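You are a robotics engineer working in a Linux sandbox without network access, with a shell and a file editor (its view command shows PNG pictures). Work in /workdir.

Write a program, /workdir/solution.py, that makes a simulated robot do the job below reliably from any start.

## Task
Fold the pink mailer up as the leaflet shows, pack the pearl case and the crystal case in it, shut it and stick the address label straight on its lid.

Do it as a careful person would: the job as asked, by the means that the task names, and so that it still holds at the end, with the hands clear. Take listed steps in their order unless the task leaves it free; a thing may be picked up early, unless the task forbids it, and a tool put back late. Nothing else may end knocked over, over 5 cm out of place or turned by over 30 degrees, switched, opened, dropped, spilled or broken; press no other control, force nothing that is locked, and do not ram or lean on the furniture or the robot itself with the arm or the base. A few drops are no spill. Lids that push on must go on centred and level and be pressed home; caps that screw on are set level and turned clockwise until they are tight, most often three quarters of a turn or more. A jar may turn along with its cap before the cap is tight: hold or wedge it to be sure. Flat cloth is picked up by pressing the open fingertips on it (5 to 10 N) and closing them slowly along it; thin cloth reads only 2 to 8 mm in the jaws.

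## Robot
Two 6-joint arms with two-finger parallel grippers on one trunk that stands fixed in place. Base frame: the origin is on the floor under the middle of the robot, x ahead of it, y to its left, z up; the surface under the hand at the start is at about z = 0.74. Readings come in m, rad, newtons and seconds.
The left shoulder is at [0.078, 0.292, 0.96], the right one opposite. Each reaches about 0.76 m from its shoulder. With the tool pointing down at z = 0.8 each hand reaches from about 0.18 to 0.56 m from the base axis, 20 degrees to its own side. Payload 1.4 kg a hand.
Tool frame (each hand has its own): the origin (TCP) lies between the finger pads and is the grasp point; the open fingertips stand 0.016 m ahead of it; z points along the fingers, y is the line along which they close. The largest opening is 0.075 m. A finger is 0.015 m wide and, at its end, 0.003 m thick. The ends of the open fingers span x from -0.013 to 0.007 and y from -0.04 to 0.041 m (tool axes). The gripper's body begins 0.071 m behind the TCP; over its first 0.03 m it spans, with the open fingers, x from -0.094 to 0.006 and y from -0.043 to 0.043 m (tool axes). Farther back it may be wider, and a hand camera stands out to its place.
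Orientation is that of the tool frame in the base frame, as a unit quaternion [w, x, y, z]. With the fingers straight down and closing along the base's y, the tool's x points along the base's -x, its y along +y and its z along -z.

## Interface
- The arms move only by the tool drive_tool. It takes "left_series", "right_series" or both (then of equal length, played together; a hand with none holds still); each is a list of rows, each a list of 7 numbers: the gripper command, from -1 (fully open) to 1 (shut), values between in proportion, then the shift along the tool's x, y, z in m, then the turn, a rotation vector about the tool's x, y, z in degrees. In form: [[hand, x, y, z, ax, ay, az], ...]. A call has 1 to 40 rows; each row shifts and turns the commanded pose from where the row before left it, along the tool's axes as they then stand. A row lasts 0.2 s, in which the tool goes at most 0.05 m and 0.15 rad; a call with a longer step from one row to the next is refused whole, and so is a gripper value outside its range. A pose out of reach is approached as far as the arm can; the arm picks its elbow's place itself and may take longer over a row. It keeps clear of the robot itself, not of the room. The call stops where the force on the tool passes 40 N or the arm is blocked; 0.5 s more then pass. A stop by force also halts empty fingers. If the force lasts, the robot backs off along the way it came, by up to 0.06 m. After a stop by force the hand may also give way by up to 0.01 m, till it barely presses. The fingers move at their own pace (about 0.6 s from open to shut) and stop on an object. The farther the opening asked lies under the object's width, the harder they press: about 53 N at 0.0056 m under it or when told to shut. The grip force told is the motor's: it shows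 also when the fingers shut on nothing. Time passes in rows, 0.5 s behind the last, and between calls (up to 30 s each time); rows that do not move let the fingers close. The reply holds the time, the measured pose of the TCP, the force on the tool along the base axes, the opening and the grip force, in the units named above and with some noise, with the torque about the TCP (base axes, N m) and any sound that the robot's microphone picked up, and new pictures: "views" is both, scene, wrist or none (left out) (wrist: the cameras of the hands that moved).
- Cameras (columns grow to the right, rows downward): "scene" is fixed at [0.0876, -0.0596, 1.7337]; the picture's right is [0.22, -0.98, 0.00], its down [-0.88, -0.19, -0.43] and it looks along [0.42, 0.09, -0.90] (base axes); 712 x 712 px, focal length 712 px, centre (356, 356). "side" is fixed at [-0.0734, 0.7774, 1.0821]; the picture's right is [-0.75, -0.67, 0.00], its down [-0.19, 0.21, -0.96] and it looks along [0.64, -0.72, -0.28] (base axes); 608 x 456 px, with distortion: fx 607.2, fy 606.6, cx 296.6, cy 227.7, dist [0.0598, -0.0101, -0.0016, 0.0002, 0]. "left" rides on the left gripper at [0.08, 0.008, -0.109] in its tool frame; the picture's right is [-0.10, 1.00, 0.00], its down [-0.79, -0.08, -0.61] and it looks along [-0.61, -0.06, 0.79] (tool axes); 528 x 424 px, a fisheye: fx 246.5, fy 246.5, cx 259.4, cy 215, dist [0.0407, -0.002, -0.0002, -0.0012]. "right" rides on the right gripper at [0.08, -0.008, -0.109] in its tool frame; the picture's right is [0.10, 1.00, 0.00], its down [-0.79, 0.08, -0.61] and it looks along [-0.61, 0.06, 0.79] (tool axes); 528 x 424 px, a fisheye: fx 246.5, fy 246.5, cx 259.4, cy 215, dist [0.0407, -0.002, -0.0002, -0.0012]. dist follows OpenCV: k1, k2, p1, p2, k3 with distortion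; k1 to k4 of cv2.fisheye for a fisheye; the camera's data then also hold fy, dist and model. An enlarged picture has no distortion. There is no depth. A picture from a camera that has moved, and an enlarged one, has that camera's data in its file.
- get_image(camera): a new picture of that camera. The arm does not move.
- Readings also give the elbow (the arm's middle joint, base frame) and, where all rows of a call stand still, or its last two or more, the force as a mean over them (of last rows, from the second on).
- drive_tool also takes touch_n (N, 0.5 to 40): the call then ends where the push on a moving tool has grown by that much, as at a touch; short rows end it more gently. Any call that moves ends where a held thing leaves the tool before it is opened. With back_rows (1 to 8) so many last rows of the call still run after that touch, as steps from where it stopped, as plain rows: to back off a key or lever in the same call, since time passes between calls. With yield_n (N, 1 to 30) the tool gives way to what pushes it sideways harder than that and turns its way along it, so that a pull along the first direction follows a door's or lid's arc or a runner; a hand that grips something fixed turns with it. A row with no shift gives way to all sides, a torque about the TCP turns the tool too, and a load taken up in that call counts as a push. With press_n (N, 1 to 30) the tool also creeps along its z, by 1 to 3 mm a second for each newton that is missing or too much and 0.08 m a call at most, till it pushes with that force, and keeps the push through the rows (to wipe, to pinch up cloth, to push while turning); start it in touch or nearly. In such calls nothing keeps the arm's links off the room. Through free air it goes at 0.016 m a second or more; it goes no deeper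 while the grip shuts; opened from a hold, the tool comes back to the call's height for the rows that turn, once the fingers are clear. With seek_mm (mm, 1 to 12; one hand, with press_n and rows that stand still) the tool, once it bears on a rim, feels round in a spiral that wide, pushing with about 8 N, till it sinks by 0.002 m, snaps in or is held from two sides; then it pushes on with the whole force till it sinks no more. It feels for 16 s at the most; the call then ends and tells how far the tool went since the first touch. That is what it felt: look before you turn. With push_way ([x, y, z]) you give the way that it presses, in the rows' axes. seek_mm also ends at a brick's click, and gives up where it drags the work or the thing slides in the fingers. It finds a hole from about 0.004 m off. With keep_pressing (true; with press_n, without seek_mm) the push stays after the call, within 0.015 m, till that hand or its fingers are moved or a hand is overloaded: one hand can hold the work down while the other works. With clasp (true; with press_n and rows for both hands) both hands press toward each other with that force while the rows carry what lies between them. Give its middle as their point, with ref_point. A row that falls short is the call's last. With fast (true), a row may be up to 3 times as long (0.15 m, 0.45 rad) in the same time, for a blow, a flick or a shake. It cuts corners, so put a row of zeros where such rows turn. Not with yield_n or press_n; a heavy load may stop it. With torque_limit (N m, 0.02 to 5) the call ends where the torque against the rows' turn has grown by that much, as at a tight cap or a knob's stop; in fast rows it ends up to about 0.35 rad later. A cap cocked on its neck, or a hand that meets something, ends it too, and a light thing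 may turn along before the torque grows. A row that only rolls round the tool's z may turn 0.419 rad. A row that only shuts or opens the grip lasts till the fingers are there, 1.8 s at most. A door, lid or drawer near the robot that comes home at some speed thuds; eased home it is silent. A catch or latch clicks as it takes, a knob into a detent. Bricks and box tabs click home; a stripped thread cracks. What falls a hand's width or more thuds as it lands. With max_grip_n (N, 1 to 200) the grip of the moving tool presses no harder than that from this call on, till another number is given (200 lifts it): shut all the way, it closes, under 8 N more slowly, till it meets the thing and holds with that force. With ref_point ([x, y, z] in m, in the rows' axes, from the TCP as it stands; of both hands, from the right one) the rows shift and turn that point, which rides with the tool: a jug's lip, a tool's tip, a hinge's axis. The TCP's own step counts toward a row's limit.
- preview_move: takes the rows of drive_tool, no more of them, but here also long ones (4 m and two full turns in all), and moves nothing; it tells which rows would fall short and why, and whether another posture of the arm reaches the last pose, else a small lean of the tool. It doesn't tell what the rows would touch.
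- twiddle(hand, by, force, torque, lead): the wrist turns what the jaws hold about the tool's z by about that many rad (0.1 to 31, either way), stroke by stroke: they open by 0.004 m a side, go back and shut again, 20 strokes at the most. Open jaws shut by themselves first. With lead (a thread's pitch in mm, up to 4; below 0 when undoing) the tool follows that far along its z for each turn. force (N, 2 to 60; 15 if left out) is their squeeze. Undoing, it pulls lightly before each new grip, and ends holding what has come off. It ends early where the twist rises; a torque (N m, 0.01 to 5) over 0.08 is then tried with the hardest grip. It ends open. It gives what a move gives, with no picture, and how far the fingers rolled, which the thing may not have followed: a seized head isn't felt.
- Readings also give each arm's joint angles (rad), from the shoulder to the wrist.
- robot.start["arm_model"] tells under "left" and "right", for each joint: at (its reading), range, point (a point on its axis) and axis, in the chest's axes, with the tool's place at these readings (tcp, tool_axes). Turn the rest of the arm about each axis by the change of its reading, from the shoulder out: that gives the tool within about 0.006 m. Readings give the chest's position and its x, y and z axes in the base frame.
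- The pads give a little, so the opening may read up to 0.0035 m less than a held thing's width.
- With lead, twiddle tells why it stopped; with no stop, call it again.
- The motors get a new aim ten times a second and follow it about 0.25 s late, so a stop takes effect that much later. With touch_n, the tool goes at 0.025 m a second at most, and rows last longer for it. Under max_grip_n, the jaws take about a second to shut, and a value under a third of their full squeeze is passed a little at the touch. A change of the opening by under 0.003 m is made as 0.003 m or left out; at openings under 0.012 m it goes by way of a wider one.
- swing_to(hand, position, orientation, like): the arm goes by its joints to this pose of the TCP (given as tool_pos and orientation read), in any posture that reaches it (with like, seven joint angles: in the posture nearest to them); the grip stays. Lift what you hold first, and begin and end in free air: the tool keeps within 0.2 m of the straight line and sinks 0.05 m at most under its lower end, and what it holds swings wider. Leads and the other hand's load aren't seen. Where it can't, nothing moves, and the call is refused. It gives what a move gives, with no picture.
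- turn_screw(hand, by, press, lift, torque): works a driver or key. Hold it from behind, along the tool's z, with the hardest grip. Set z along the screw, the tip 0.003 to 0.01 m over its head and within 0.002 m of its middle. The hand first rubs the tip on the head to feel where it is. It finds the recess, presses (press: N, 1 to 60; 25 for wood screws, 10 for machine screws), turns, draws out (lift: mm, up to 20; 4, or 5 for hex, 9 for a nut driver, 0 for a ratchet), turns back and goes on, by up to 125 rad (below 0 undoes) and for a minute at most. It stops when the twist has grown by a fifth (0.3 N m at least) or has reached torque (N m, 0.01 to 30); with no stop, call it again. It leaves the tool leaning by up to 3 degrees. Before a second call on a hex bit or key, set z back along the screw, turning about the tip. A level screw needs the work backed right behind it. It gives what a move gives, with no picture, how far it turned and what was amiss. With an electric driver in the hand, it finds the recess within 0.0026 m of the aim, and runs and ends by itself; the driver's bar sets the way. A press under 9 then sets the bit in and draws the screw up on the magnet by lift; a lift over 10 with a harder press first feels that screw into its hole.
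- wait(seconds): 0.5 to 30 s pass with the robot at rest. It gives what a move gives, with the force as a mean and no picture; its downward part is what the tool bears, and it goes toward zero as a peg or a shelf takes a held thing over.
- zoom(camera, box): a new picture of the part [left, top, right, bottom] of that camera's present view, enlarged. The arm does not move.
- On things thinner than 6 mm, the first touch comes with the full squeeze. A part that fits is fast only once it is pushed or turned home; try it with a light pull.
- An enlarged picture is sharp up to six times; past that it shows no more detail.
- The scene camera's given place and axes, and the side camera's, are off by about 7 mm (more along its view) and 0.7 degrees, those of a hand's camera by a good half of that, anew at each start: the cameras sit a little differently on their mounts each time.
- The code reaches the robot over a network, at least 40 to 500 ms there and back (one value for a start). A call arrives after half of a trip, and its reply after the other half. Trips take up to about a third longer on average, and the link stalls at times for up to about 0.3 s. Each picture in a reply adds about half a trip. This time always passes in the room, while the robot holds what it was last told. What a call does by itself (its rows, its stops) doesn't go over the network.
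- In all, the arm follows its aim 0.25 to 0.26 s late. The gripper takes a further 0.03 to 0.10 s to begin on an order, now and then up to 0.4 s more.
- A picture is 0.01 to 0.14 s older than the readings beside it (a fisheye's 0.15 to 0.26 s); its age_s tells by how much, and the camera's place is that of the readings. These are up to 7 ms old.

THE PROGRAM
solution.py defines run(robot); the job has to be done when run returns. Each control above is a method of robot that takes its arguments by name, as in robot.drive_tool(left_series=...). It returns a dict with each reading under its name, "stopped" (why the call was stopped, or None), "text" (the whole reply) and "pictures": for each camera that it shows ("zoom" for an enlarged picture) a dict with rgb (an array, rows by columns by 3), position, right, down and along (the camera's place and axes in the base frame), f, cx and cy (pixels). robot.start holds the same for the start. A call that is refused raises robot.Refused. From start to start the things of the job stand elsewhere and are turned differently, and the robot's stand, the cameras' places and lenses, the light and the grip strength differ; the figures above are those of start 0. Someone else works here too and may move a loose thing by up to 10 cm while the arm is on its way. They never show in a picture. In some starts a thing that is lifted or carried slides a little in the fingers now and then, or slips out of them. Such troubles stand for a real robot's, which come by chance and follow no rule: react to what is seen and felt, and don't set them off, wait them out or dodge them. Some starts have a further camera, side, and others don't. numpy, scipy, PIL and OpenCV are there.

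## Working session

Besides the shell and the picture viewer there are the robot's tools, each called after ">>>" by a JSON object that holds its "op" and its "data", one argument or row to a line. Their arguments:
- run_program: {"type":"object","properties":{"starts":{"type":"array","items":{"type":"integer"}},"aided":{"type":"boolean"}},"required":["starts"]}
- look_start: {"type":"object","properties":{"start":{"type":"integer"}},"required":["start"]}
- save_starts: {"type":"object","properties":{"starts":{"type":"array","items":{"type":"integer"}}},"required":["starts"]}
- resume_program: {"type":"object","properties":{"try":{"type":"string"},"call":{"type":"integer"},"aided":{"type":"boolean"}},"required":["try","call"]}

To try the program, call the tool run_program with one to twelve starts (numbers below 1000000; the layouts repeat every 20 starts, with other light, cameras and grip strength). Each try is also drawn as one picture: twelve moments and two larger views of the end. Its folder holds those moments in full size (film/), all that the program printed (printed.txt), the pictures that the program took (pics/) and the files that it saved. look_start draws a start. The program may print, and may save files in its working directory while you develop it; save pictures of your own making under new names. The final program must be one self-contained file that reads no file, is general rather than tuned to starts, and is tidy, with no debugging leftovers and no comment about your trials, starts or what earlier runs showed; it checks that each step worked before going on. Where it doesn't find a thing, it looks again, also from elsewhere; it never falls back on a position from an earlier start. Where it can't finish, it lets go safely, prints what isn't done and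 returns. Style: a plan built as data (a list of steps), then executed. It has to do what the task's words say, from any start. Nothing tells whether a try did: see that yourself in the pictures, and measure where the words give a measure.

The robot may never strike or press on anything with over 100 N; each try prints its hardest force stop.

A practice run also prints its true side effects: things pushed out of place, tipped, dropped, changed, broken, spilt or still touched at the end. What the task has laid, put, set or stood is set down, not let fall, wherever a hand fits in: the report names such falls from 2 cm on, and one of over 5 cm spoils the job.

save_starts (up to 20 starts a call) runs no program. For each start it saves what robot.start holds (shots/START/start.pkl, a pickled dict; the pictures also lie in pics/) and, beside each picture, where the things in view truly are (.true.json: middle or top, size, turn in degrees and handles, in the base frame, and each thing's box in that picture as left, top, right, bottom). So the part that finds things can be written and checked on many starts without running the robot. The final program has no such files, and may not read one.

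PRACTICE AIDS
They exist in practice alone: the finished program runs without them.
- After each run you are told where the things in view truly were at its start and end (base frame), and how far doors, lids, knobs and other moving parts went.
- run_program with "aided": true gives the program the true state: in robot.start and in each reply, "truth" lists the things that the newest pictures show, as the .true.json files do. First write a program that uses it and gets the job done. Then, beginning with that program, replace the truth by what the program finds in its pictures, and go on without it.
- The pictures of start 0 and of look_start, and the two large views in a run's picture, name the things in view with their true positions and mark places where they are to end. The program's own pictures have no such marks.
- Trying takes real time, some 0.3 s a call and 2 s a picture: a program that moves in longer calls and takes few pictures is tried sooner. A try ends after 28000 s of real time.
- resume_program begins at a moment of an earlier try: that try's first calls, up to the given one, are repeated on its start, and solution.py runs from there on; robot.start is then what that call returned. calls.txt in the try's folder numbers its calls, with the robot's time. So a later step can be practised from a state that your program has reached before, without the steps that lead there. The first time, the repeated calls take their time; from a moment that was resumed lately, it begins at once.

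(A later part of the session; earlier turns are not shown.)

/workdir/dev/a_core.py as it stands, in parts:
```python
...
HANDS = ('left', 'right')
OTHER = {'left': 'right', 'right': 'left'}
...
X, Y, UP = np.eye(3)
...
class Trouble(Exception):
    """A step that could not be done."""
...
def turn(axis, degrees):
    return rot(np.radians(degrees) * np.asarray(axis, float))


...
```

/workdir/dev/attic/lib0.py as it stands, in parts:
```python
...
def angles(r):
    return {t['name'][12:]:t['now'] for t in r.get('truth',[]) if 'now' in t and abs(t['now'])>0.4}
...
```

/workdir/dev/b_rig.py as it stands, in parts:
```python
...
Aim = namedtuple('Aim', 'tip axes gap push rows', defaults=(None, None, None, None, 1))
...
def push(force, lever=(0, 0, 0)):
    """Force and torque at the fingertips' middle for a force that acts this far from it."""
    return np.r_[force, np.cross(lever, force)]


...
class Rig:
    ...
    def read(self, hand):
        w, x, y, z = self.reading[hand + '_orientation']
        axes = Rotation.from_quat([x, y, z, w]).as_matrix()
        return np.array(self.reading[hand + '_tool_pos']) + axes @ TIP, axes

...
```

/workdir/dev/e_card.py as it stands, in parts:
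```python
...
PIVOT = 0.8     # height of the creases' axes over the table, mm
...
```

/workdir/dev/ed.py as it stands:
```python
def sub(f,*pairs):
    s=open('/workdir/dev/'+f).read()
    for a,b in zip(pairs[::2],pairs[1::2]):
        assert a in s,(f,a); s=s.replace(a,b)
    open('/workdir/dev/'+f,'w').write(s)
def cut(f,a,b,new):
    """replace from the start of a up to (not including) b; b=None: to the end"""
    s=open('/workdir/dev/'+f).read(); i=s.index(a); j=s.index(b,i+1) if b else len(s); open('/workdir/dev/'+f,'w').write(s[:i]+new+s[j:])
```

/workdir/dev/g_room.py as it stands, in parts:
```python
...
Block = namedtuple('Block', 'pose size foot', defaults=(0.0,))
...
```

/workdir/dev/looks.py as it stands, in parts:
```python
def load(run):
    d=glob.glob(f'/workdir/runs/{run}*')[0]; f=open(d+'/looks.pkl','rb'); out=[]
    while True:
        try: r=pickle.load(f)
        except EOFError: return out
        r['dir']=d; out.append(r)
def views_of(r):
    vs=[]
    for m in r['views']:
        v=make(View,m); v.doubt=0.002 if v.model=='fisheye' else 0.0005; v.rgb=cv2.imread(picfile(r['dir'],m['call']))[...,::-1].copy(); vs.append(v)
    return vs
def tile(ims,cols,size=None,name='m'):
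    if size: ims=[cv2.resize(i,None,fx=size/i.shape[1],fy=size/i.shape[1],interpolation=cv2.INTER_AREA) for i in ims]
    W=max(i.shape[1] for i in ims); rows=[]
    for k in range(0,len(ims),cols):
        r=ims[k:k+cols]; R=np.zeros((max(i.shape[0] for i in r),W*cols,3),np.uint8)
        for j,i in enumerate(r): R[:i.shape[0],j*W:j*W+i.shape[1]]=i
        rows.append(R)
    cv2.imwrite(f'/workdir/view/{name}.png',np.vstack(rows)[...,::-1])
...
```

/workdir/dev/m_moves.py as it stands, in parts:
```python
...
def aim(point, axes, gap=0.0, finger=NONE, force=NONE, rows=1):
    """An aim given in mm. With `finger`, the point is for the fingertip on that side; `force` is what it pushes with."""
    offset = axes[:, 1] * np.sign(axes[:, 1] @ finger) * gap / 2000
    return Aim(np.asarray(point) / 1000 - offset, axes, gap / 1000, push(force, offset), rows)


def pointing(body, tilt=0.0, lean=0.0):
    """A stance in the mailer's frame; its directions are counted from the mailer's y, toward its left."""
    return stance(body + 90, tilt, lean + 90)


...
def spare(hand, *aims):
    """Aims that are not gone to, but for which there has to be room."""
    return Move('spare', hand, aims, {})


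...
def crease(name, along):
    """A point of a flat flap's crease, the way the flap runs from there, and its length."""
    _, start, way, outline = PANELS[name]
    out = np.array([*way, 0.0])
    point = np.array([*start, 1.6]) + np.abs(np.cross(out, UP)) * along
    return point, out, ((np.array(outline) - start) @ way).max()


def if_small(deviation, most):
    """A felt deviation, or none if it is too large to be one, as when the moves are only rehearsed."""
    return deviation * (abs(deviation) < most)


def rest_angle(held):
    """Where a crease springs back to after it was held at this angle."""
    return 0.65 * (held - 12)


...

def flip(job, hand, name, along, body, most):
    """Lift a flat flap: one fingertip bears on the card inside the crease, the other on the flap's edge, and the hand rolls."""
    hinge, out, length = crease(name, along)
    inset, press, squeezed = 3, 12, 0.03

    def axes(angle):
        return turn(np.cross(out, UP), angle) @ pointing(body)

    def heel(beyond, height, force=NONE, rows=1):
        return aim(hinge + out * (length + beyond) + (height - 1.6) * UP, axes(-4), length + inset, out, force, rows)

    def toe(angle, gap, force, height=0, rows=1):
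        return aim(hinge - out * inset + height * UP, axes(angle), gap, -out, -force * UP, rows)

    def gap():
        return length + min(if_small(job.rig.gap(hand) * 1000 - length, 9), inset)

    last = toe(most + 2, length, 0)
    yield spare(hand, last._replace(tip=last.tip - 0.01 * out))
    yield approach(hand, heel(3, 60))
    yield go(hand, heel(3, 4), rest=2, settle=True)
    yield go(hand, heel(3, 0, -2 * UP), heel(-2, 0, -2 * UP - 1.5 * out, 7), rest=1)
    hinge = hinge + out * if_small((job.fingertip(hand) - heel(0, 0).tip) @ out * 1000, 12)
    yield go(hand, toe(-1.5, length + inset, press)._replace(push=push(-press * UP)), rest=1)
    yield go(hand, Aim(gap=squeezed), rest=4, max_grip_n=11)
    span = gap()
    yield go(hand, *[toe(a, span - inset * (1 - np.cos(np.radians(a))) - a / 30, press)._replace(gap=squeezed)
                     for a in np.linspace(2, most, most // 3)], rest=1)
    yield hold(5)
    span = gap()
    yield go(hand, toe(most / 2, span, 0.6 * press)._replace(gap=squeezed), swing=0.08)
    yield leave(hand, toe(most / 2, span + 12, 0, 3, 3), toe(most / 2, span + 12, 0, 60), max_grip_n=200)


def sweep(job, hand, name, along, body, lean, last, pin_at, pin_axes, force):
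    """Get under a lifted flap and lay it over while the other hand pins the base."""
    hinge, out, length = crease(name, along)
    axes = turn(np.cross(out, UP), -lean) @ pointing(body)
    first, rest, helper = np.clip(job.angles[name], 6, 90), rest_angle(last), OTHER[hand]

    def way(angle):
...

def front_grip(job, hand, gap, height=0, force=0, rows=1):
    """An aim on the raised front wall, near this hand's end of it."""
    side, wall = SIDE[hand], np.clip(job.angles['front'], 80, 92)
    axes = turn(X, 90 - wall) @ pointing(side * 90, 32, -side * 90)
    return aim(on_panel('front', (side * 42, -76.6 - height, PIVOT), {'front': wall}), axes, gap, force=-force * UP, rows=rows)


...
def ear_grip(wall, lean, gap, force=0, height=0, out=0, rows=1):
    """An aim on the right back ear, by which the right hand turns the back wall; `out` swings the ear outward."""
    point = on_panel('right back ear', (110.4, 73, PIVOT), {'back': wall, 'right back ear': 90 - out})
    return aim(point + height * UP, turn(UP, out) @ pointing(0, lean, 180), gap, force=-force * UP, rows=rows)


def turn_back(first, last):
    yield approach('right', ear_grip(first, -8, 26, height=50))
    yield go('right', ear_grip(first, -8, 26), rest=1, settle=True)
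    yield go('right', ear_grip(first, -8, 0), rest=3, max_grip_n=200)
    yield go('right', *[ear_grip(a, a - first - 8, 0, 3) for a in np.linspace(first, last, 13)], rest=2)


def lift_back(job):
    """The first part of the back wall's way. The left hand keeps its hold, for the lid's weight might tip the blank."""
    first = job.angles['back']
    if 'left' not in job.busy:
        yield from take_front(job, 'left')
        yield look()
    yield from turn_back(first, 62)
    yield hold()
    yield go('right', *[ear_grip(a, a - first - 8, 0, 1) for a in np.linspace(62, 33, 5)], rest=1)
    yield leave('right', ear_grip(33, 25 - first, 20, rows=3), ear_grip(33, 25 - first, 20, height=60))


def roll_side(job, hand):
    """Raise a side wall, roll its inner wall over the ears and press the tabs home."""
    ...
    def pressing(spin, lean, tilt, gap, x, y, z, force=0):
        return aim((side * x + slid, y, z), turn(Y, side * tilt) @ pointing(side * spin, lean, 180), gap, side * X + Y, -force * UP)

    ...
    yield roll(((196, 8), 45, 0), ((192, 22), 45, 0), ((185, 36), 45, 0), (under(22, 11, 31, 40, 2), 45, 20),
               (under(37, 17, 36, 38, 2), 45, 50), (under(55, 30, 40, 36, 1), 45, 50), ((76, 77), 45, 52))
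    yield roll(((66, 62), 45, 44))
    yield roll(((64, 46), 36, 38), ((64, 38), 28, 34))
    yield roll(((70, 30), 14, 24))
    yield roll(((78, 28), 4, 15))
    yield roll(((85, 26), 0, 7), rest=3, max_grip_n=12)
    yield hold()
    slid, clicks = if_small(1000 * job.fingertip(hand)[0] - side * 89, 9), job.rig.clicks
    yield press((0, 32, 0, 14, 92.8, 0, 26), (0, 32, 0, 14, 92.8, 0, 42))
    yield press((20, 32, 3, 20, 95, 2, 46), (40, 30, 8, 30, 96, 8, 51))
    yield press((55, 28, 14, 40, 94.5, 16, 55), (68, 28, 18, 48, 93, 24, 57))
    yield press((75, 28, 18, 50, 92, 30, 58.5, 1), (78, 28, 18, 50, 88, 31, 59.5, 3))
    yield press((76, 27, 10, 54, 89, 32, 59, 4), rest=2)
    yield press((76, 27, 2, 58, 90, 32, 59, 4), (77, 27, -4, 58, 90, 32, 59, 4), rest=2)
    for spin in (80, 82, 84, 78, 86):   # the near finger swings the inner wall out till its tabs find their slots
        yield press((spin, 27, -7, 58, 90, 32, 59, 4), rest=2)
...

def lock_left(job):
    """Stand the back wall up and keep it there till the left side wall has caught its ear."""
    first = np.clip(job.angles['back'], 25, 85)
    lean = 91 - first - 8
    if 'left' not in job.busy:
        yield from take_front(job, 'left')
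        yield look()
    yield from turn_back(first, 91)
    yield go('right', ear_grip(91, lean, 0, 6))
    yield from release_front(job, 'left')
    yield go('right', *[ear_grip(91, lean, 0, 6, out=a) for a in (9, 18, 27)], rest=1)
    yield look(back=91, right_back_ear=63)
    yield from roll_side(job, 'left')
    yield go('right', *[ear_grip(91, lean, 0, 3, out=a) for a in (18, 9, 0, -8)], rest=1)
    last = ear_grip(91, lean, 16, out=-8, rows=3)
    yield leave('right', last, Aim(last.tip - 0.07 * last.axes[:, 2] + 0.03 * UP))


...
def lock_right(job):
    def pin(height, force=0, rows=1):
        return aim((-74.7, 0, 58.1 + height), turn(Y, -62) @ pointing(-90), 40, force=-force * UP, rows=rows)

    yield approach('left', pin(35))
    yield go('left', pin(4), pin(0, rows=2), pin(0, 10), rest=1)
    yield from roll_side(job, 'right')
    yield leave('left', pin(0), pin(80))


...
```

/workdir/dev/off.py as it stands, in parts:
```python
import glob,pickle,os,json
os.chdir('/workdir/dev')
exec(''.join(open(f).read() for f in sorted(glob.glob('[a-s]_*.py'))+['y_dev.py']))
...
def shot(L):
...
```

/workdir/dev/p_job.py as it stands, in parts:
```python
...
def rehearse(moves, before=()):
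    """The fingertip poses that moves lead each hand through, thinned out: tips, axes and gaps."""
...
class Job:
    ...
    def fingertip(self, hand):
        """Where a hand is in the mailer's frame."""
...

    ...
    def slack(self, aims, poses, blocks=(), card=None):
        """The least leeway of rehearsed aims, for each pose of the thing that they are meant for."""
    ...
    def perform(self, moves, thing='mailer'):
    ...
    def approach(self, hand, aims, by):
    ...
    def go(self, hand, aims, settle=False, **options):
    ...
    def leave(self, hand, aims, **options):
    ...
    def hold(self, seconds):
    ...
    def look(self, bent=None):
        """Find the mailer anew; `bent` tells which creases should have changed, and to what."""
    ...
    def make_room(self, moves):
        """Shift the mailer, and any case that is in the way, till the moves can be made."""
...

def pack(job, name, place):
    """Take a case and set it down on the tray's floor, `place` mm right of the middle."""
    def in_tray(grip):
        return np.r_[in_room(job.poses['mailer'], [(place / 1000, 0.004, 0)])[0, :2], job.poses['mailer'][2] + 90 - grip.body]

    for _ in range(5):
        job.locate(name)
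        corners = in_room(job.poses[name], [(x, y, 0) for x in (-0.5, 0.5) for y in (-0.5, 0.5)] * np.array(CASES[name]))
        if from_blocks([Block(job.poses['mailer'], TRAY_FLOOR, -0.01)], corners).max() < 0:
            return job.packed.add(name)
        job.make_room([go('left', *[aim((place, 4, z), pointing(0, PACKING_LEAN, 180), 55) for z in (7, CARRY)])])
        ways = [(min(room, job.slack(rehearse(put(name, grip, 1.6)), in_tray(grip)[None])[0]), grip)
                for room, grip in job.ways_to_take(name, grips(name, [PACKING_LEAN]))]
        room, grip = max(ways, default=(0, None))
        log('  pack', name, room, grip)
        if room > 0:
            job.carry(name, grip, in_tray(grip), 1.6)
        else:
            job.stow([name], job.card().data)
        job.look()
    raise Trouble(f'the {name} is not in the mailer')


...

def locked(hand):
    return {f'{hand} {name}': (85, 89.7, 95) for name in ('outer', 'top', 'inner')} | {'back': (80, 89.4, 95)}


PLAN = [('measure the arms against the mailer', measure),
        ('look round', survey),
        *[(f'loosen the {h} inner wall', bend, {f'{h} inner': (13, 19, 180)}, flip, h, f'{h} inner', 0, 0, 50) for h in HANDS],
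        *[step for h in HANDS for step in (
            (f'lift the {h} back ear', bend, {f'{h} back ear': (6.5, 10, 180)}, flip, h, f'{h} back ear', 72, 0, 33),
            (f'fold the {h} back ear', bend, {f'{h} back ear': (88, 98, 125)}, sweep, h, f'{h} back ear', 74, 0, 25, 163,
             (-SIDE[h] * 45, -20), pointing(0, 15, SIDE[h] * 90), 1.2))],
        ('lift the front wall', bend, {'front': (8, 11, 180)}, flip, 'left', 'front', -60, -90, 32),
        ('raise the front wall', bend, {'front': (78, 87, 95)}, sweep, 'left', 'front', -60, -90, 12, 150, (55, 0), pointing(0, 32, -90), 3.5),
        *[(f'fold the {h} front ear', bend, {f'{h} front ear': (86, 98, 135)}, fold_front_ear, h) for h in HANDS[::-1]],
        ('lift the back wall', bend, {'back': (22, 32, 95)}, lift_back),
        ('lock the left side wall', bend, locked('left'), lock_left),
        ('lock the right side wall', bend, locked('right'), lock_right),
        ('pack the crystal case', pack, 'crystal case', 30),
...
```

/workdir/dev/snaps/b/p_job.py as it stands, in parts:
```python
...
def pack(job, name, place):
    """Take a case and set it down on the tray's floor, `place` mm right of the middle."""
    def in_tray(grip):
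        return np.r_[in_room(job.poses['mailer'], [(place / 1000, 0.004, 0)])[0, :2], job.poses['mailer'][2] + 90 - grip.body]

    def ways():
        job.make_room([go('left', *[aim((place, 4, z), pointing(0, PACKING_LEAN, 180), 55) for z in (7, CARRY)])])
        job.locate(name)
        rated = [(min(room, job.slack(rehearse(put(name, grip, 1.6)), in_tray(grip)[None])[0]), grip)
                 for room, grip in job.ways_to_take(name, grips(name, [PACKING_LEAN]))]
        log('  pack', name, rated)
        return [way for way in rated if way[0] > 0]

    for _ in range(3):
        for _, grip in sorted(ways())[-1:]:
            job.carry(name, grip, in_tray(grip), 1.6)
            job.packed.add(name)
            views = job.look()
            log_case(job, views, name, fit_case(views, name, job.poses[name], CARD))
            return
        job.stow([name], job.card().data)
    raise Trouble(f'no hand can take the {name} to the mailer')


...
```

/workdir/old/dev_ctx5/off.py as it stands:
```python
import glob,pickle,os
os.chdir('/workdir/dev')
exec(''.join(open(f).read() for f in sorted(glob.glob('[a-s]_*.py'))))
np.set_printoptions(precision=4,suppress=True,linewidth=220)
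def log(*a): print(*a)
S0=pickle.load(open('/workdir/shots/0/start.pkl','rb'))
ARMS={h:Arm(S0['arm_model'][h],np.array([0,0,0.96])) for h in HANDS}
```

```bash
cd /workdir/dev; f(){ W=300 ./lg $1 | awk -v a=$2 -v b=$3 '{n=substr($1,2)+0; if(n>=a&&n<=b)print}' | sed 's/    \. //' | cut -c1-260; echo; }; f 067_start25 268 282; f 067_start23 322 360 | grep -v '^\S*[lr] '; f 067_start23 900 914; f 067_start29 126 133
```

```text
[272]   look 355,-4,-136 d-5,-4,2 e0,3,-0.0 q0.90 
[274]   gL 0.5,-1.0,0.0 q0.88
[276]   gR 2.2,-2.3,0.0 q0.89
[277]   !! ["right hand out of reach, approached as far as the arm can: row 8 (row 8: the arm would meet the robot's body; short by 0.011 m and 0.035 rad)"]
[277] r L -61,-118,52 e -0,-2,1 F -0.8,0.2,-0.4 g0 | R 57,-1,0 e 0,0,0 F 3.1,0.2,17.0 g0  | box 2,2,1 0 t0 
[277]   TROUBLE a hand was stopped: it fell short
[280]   !! ["right hand out of reach, approached as far as the arm can: row 5 (row 5: the arm would meet the robot's body; short by 0.01 m and 0.0 rad)"]
[281]   !! ['right hand out of reach, approached as far as the arm can: row 16 (row 16: joint 4 at its end (1 is at the shoulder); short by 0.005 m and 0.017 rad)']
[281]   TROUBLE a hand was held up on its way: it fell short

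[332]   look 362,-8,265 d-28,12,-5 e8,9,2.5 q0.89 
[332]   room [  0.362  -0.008 264.521] -> [  0.39  -0.02 -90.  ] rating 12
[332]   drag mailer 5 of 5 [('left', array([0.34, 0.13, 0.74]), array([-1.,  0.,  0.])), ('right', array([ 0.3 , -0.12,  0.74]), array([-1.,  0.,  0.]))]
[343]   look 363,-8,264 d-27,12,-6 e8,8,2.2 q0.92 f=9
[343]   room [  0.363  -0.008 264.177] -> [  0.39  -0.02 -90.  ] rating 12
[343]   drag mailer 5 of 5 [('left', array([0.32, 0.13, 0.74]), array([-1.,  0.,  0.])), ('right', array([ 0.3 , -0.12,  0.74]), array([-1.,  0.,  0.]))]
[354]   look 363,-8,264 d-27,12,-6 e9,9,2.2 q0.93 
[354]   room [  0.363  -0.008 264.2  ] -> [  0.39  -0.02 -90.  ] rating 14
[354]   drag mailer 5 of 5 [('left', array([0.32, 0.13, 0.74]), array([-1.,  0.,  0.])), ('right', array([ 0.3 , -0.12,  0.74]), array([-1.,  0.,  0.]))]

[901]   look 355,-1,270 d1,0,1 e8,8,2.1 q0.91 b=31 lbe=99/94
[901] === step 13 lock the left side wall cpu 201
[901]   room [  0.355  -0.001 270.114] -> [   0.4     0.04 -120.  ] rating 14
[902] l L -104,17,23 e 0,-1,-2 F 0.7,-0.3,7.0 g2  | box -28,36,1 -32 t0 b=28
[905]   look 398,36,240 d-2,-4,0 e7,9,2.4 q0.89 
[907]   gR -2.2,-0.0,0.0 q0.86
[911] r L -46,-56,23 e 1,-1,-2 F -0.1,0.8,5.4 g2 | R 89,59,28 e -0,-1,-1 F 0.2,0.5,-0.3 g26  | box 11,-1,1 -2 t0 
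[912] r L -46,-56,23 e 1,-1,-2 F 0.8,0.8,5.1 g2 | R 89,59,28 e -1,-1,-1 F -0.3,-0.3,0.1 g2  | box 11,-1,1 -2 t0 rbe=90
[913]   !! ['right hand out of reach, approached as far as the arm can: row 13 (row 13: the arm would meet the other arm; short by 0.004 m and 0.087 rad)']
[913] r L -46,-56,23 e 1,-1,-2 F -0.1,-0.7,3.9 g2 | R 90,33,23 e 0,0,0 F 0.2,1.5,4.2 g2 apart 15 | box 11,-1,1 -2 t0 b=82
[913]   TROUBLE a hand was stopped: it fell short
[914]   !! ['left hand out of reach, approached as far as the arm can: row 1 (row 1: the arm would meet the other arm; short by 0.007 m and 0.035 rad)']

[128] l L -115,72,6 e -0,0,-0 F -0.4,-1.3,0.7 g50  | box -3,2,1 1 t0 
[129] l L -110,71,1 e -0,-1,-1 F -1.8,-0.6,1.5 g51  | box -3,2,1 1 t0 
[130] l L -111,70,-2 e -1,-2,-3 F -3.1,1.6,19.1 g50  | box -3,2,1 1 t0 
[131] l L -111,70,-2 e -1,-2,-3 F -3.7,1.6,21.2 g50  | box -3,2,1 1 t0 
[132]   !! ['stopped in row 12 (left hand): the force on the tool passed its limit at 40 N (the readings are from after the stop); the commanded pose is now the measured one']
[132] l L -108,70,14 e 0,0,0 F 1.0,2.1,3.8 g44  | box -1,2,1 1 t0 lbe=8
[132]   TROUBLE a hand was stopped: stopped in row 12 (left hand): the force on the tool passed its limit at 40 N (the readings are from after the stop); the commanded pose is now the measured one
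```

```bash
cd /workdir/dev; cat > t4.py <<'E'
exec(open('off.py').read()); exec(open('looks.py').read())
R=load('067_start23'); r=[r for r in R if r['kind']=='look' and r['views'][-1]['call'] in range(340,345)][0]
tile([v.rgb for v in views_of(r)],2,600)
E
python3 t4.py; W=300 ./lg 067_start23 | awk '{n=substr($1,2)+0; if(n>=333&&n<=343)print}' | cut -c1-200
```

```text
[343]   look 363,-8,264 d-27,12,-6 e8,8,2.2 q0.92 f=9
[343]   room [  0.363  -0.008 264.177] -> [  0.39  -0.02 -90.  ] rating 12
[343]   drag mailer 5 of 5 [('left', array([0.32, 0.13, 0.74]), array([-1.,  0.,  0.])), ('right', array([ 0.3 , -0.12,  0.74]), array([-1.,  0.,  0.]))]
```

View /workdir/view/m.png

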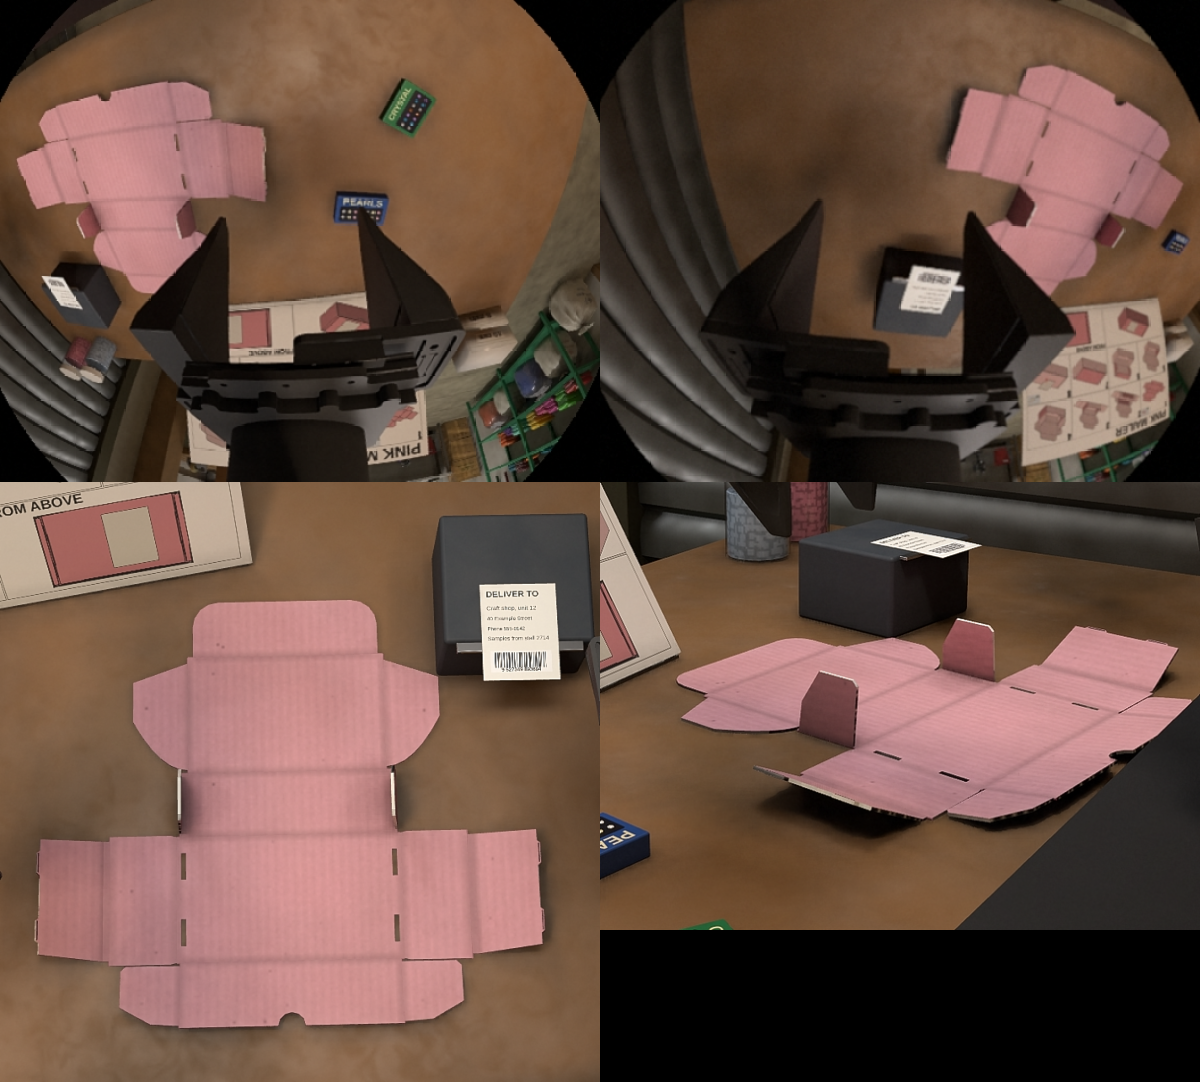

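```bash
cd /workdir/dev; python3 - <<'E'
import sys; sys.path.insert(0,'/workdir/dev')
from ed import *
cut('m_moves.py','def flip(','def front_grip(','''def flip(job, hand, name, along, body, most):
    """Lift a flat flap: one fingertip bears on the card inside the crease, the other on the flap's edge, and the hand rolls."""
    hinge, out, length = crease(name, along)
    press, squeezed = 16, 0.03

    def axes(angle):
        return turn(np.cross(out, UP), angle) @ pointing(body)

    def heel(height, force=0, rows=1):
        return aim(hinge + out * (length + 2.5) + (height - 1.6) * UP, axes(-2), length + 16.5, out, rows=rows)._replace(push=push(-force * UP))

    def toe(angle, force, opened=0, height=0, rows=1):
        span = inset * np.cos(np.radians(angle)) + np.sqrt(length ** 2 - (inset * np.sin(np.radians(angle))) ** 2) - angle / 30
        one = aim(spot + height * UP, axes(angle), span + opened, -out, -force * UP, rows)
        return one if opened else one._replace(gap=squeezed)

    inset, spot = 10, hinge - 14 * out
    yield spare(hand, toe(most + 2, 0, 1))
    yield approach(hand, heel(60))
    yield go(hand, heel(4), rest=2, settle=True)
    yield go(hand, heel(0, rows=2), heel(0, press), rest=1)
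    yield go(hand, Aim(gap=squeezed), rest=6, max_grip_n=7)
    inset += if_small(1000 * job.rig.gap(hand) - length - inset, 18)
    spot = hinge + out * (if_small((1000 * job.fingertip(hand) - hinge) @ out - (length - inset) / 2, 9) - inset)
    yield go(hand, *[toe(a, press) for a in (-1.5, 0, *np.linspace(2, most, most // 3))], rest=1)
    yield hold(5)
    yield go(hand, toe(most / 2, 0.6 * press), swing=0.08)
    yield leave(hand, toe(most / 2, 0, 10, 3, 3), toe(most / 2, 0, 10, 60), max_grip_n=200)


def sweep(job, hand, name, along, body, lean, gap, last, pin_at, pin_axes, force):
    """Get under a lifted flap and lay it over while the other hand pins the base: with the shut fingers, or with one finger's pad."""
    hinge, out, length = crease(name, along)
    axes, steep, thick = turn(np.cross(out, UP), -lean) @ pointing(body), (90 if gap else 101) - lean, 0.8 if gap else 2.5
    first, rest, helper = np.clip(job.angles[name], 6, 90), rest_angle(last), OTHER[hand]

    def way(angle):
        return out * np.cos(np.radians(angle)) + UP * np.sin(np.radians(angle))

    def at(angle, off=0, force=0, height=0, rows=1):
        edge, face = hinge - PIVOT * UP + length * way(angle), max(angle, steep)
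        depth = np.interp(angle, [35, 70], [min(length * way(first)[2] - gap / 25, 12), 12])
        return aim(edge - depth * way(face) - (thick + off) * way(face + 90) + height * UP, axes, gap, out, force * way(face + 90), rows)

    def pin(height, force=0, rows=1):
        return aim((*pin_at, height), pin_axes, force=-force * UP, rows=rows)

    yield approach(hand, at(first, 6, 0, 50))
    yield approach(helper, pin(85))
    yield go(helper, pin(6), pin(1.6, rows=2), pin(1.6, 14), rest=1)
    yield go(hand, at(first, 6), rest=1)
    yield go(hand, at(first, 0, force, rows=3), *[at(a, 0, force) for a in (*np.arange(first + 5, last, 5), last)], rest=2)
    yield hold()
    yield go(hand, *[at(a, 2) for a in np.linspace(last, rest - 5, 7)], at(rest - 5, 8), at(rest - 5, 10, 0, 55), rest=1)
    yield leave(helper, pin(1.6), pin(90))
    yield leave(hand)


''')
sub('m_moves.py',"(110.4, 73, PIVOT)","(110.4, 78, PIVOT)",
"yield from turn_back(first, 62)","yield from turn_back(first, 66)","np.linspace(62, 33, 5)","np.linspace(66, 35, 5)",
"ear_grip(33, 25 - first, 20, rows=3), ear_grip(33, 25 - first, 20, height=60)","ear_grip(35, 27 - first, 20, rows=3), ear_grip(35, 27 - first, 20, height=60)")
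cut('m_moves.py',"    slid, clicks = if_small","def lock_left(",'''    slid = if_small(1000 * job.fingertip(hand)[0] - side * 88, 9)
    yield press((0, 32, 0, 14, 92.8, 0, 26), (0, 32, 0, 14, 92.8, 0, 42))
    yield press((20, 32, 3, 20, 95, 2, 46), (40, 30, 8, 30, 96, 8, 51))
    yield press((55, 28, 14, 40, 94.5, 16, 55), (70, 28, 22, 48, 93, 24, 57))
    for spin in (84, 87, 82, 90):   # the far fingertip climbs the wall's top, the near one swings the tabs out over their slots
        yield press((79, 28, 30, 50, 91, 30, 58.5, 0.5), (84, 28, 30, 50, 86, 31, 59.5, 1), (84, 28, 30, 50, 86, 31, 59.5, 4))
        yield press((80, 27, 14, 54, 87.5, 32, 59, 4), (78, 27, 3, 58, 88, 32, 59, 4), rest=2)
        yield press((spin - 4, 27, -4, 58, 88, 32, 59, 4), (spin, 27, -7, 58, 88, 32, 59, 4), rest=2)
        for force in (10, 15, 20):
            yield press((spin, 27, -7, 58, 88, 32, 58, force), rest=2)
            if latched(job, hand):
                yield press((spin, 27, -7, 58, 88, 32, 59, 2), (77, 27, -4, 58, 87, 32, 58))
                return (yield leave(hand, pressing(74, 27, 0, 58, 85, 32, 100), step=0.005))
        yield press((spin, 27, -7, 58, 88, 32, 59, 4), (80, 27, 14, 54, 87.5, 32, 59, 4))
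    yield leave(hand, pressing(80, 27, 14, 54, 85, 32, 100), step=0.005)


def latched(job, hand):
    """Whether a side wall's two tabs have been heard to click home."""
    return job.rig.clicks >= 2 + 2 * HANDS.index(hand)


''')
sub('m_moves.py',"""    yield from roll_side(job, 'left')
""","""    for _ in range(3):
        if not latched(job, 'left'):
            yield from roll_side(job, 'left')
""",
"""    yield approach('left', pin(35))
""","""    def ears(x, height):
        return aim((x, 0, height), pointing(-90, 20, 180), 44)

    if job.angles['right outer'] < 20:      # an ear that stands out would stop the wall
        yield approach('right', ears(116, 70))
        yield go('right', ears(116, 22), ears(100, 22), ears(86, 22, ), rest=2)
        yield leave('right', ears(108, 22), ears(116, 70))
    yield approach('left', pin(35))
""".replace("ears(86, 22, )","ears(86, 22)"))
sub('p_job.py',"""def pack(job, name, place):""",'''def lock(job, hand, moves):
    """Roll a side wall over and lock it."""
    walls = [f'{hand} {name}' for name in ('outer', 'top', 'inner')]
    if not latched(job, hand):
        job.make_room(moves(job))
        job.perform(moves(job))
        job.look(dict(zip(walls + ['back'], [89.7] * 4)) if latched(job, hand) else dict(zip(walls + ['back'], (51, 40, 72, 70))))
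    if not latched(job, hand) or min(job.angles[name] for name in walls + ['back']) < 80:
        raise Trouble(f'the {hand} wall has not locked')


def pack(job, name, place):''')
cut('p_job.py',"def locked(hand):","PLAN = [","")
sub('p_job.py',"bend, locked('left'), lock_left","lock, 'left', lock_left","bend, locked('right'), lock_right","lock, 'right', lock_right",
"74, 0, 25, 163,","74, 0, 25, 0, 163,",
"{'front': (8, 11, 180)}, flip, 'left', 'front', -60, -90, 32","{'front': (12, 22, 180)}, flip, 'left', 'front', -70, -90, 45",
"'front', -60, -90, 12, 150,","'front', -66, -90, 1, 75, 150,",
"{'back': (22, 32, 95)}","{'back': (24, 35, 95)}")
E
cat > t5.py <<'E'
exec(open('off.py').read())
job=shot(0); job.room.open[:]=1; job.room.top[:]=1; job.room.feeder=Block((2,2,0),(0.1,0.1,0.1))
job.rig.travel=None
for i,(name,fn,*a) in enumerate(PLAN):
    if fn is bend: wanted,moves,*args=a; mv=moves(job,*args); upd={k:v[1] for k,v in wanted.items()}
    elif fn is lock: mv=a[1](job); upd={f'{a[0]} {n}':89.7 for n in('outer','top','inner')}|{'back':89.4}
    else: continue
    aims=rehearse(mv); out=[]
    for yaw in (-102,-90,-78):
      for y in (-0.06,0,0.06):
        xs=np.arange(0.25,0.50,0.005); s=job.slack(aims,np.array([(x,y,yaw) for x in xs])); ok=xs[s>0]
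        out.append(f'{ok.min()*1000:.0f}-{ok.max()*1000:.0f}' if len(ok) else '   -   ')
      out.append('|')
    print(i,name[:22].ljust(22),' '.join(out)); job.angles.update(upd)
E
python3 t5.py
```

```text
2 loosen the left inner     -    270-380 270-460 |    -    285-330 285-420 |    -       -    320-385 |
3 loosen the right inner 320-385    -       -    | 285-420 285-330    -    | 270-460 270-380    -    |
4 lift the left back ear    -    250-320 250-385 |    -    250-320 250-380 |    -    250-320 250-375 |
5 fold the left back ear 315-390 315-410 315-420 | 305-440 305-455 305-465 | 285-485 285-495 285-465 |
6 lift the right back ea 250-370 250-315    -    | 250-370 250-310    -    | 250-380 250-315    -    |
7 fold the right back ea 285-465 285-495 285-485 | 305-465 305-455 305-440 | 315-420 315-410 315-390 |
8 lift the front wall       -       -       -    |    -       -    320-335 |    -    330-350 330-370 |
9 raise the front wall   320-445 320-490 320-495 | 320-450 320-495 320-495 | 330-460 330-490 330-470 |
10 fold the right front e 355-495 355-495 355-495 | 320-495 320-495 320-495 | 305-495 305-495 305-495 |
11 fold the left front ea 305-495 305-495 305-495 | 320-495 320-495 320-495 | 355-495 355-495 355-495 |
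12 lift the back wall     320-430 320-410 320-385 | 305-395 305-375 305-345 | 305-370 305-340 305-305 |
13 lock the left side wal 380-440 380-420 380-395 | 375-410 375-385    -    |    -       -       -    |
14 lock the right side wa    -       -       -    | 340-495 460-495    -    | 320-495 320-495 370-495 |
17 fold the right wing    250-410 250-410 250-395 | 250-460 250-465 250-455 | 250-395 250-400 250-395 |
18 fold the left wing     250-395 250-400 250-395 | 250-455 250-465 250-460 | 250-395 250-410 250-410 |
19 fold the tuck flap     250-470 270-460 270-420 | 270-460 270-435 270-400 | 300-430 300-410 305-375 |
20 shut the lid           315-460 315-435 315-395 | 310-440 310-415 310-375 | 315-420 315-390 315-350 |
```

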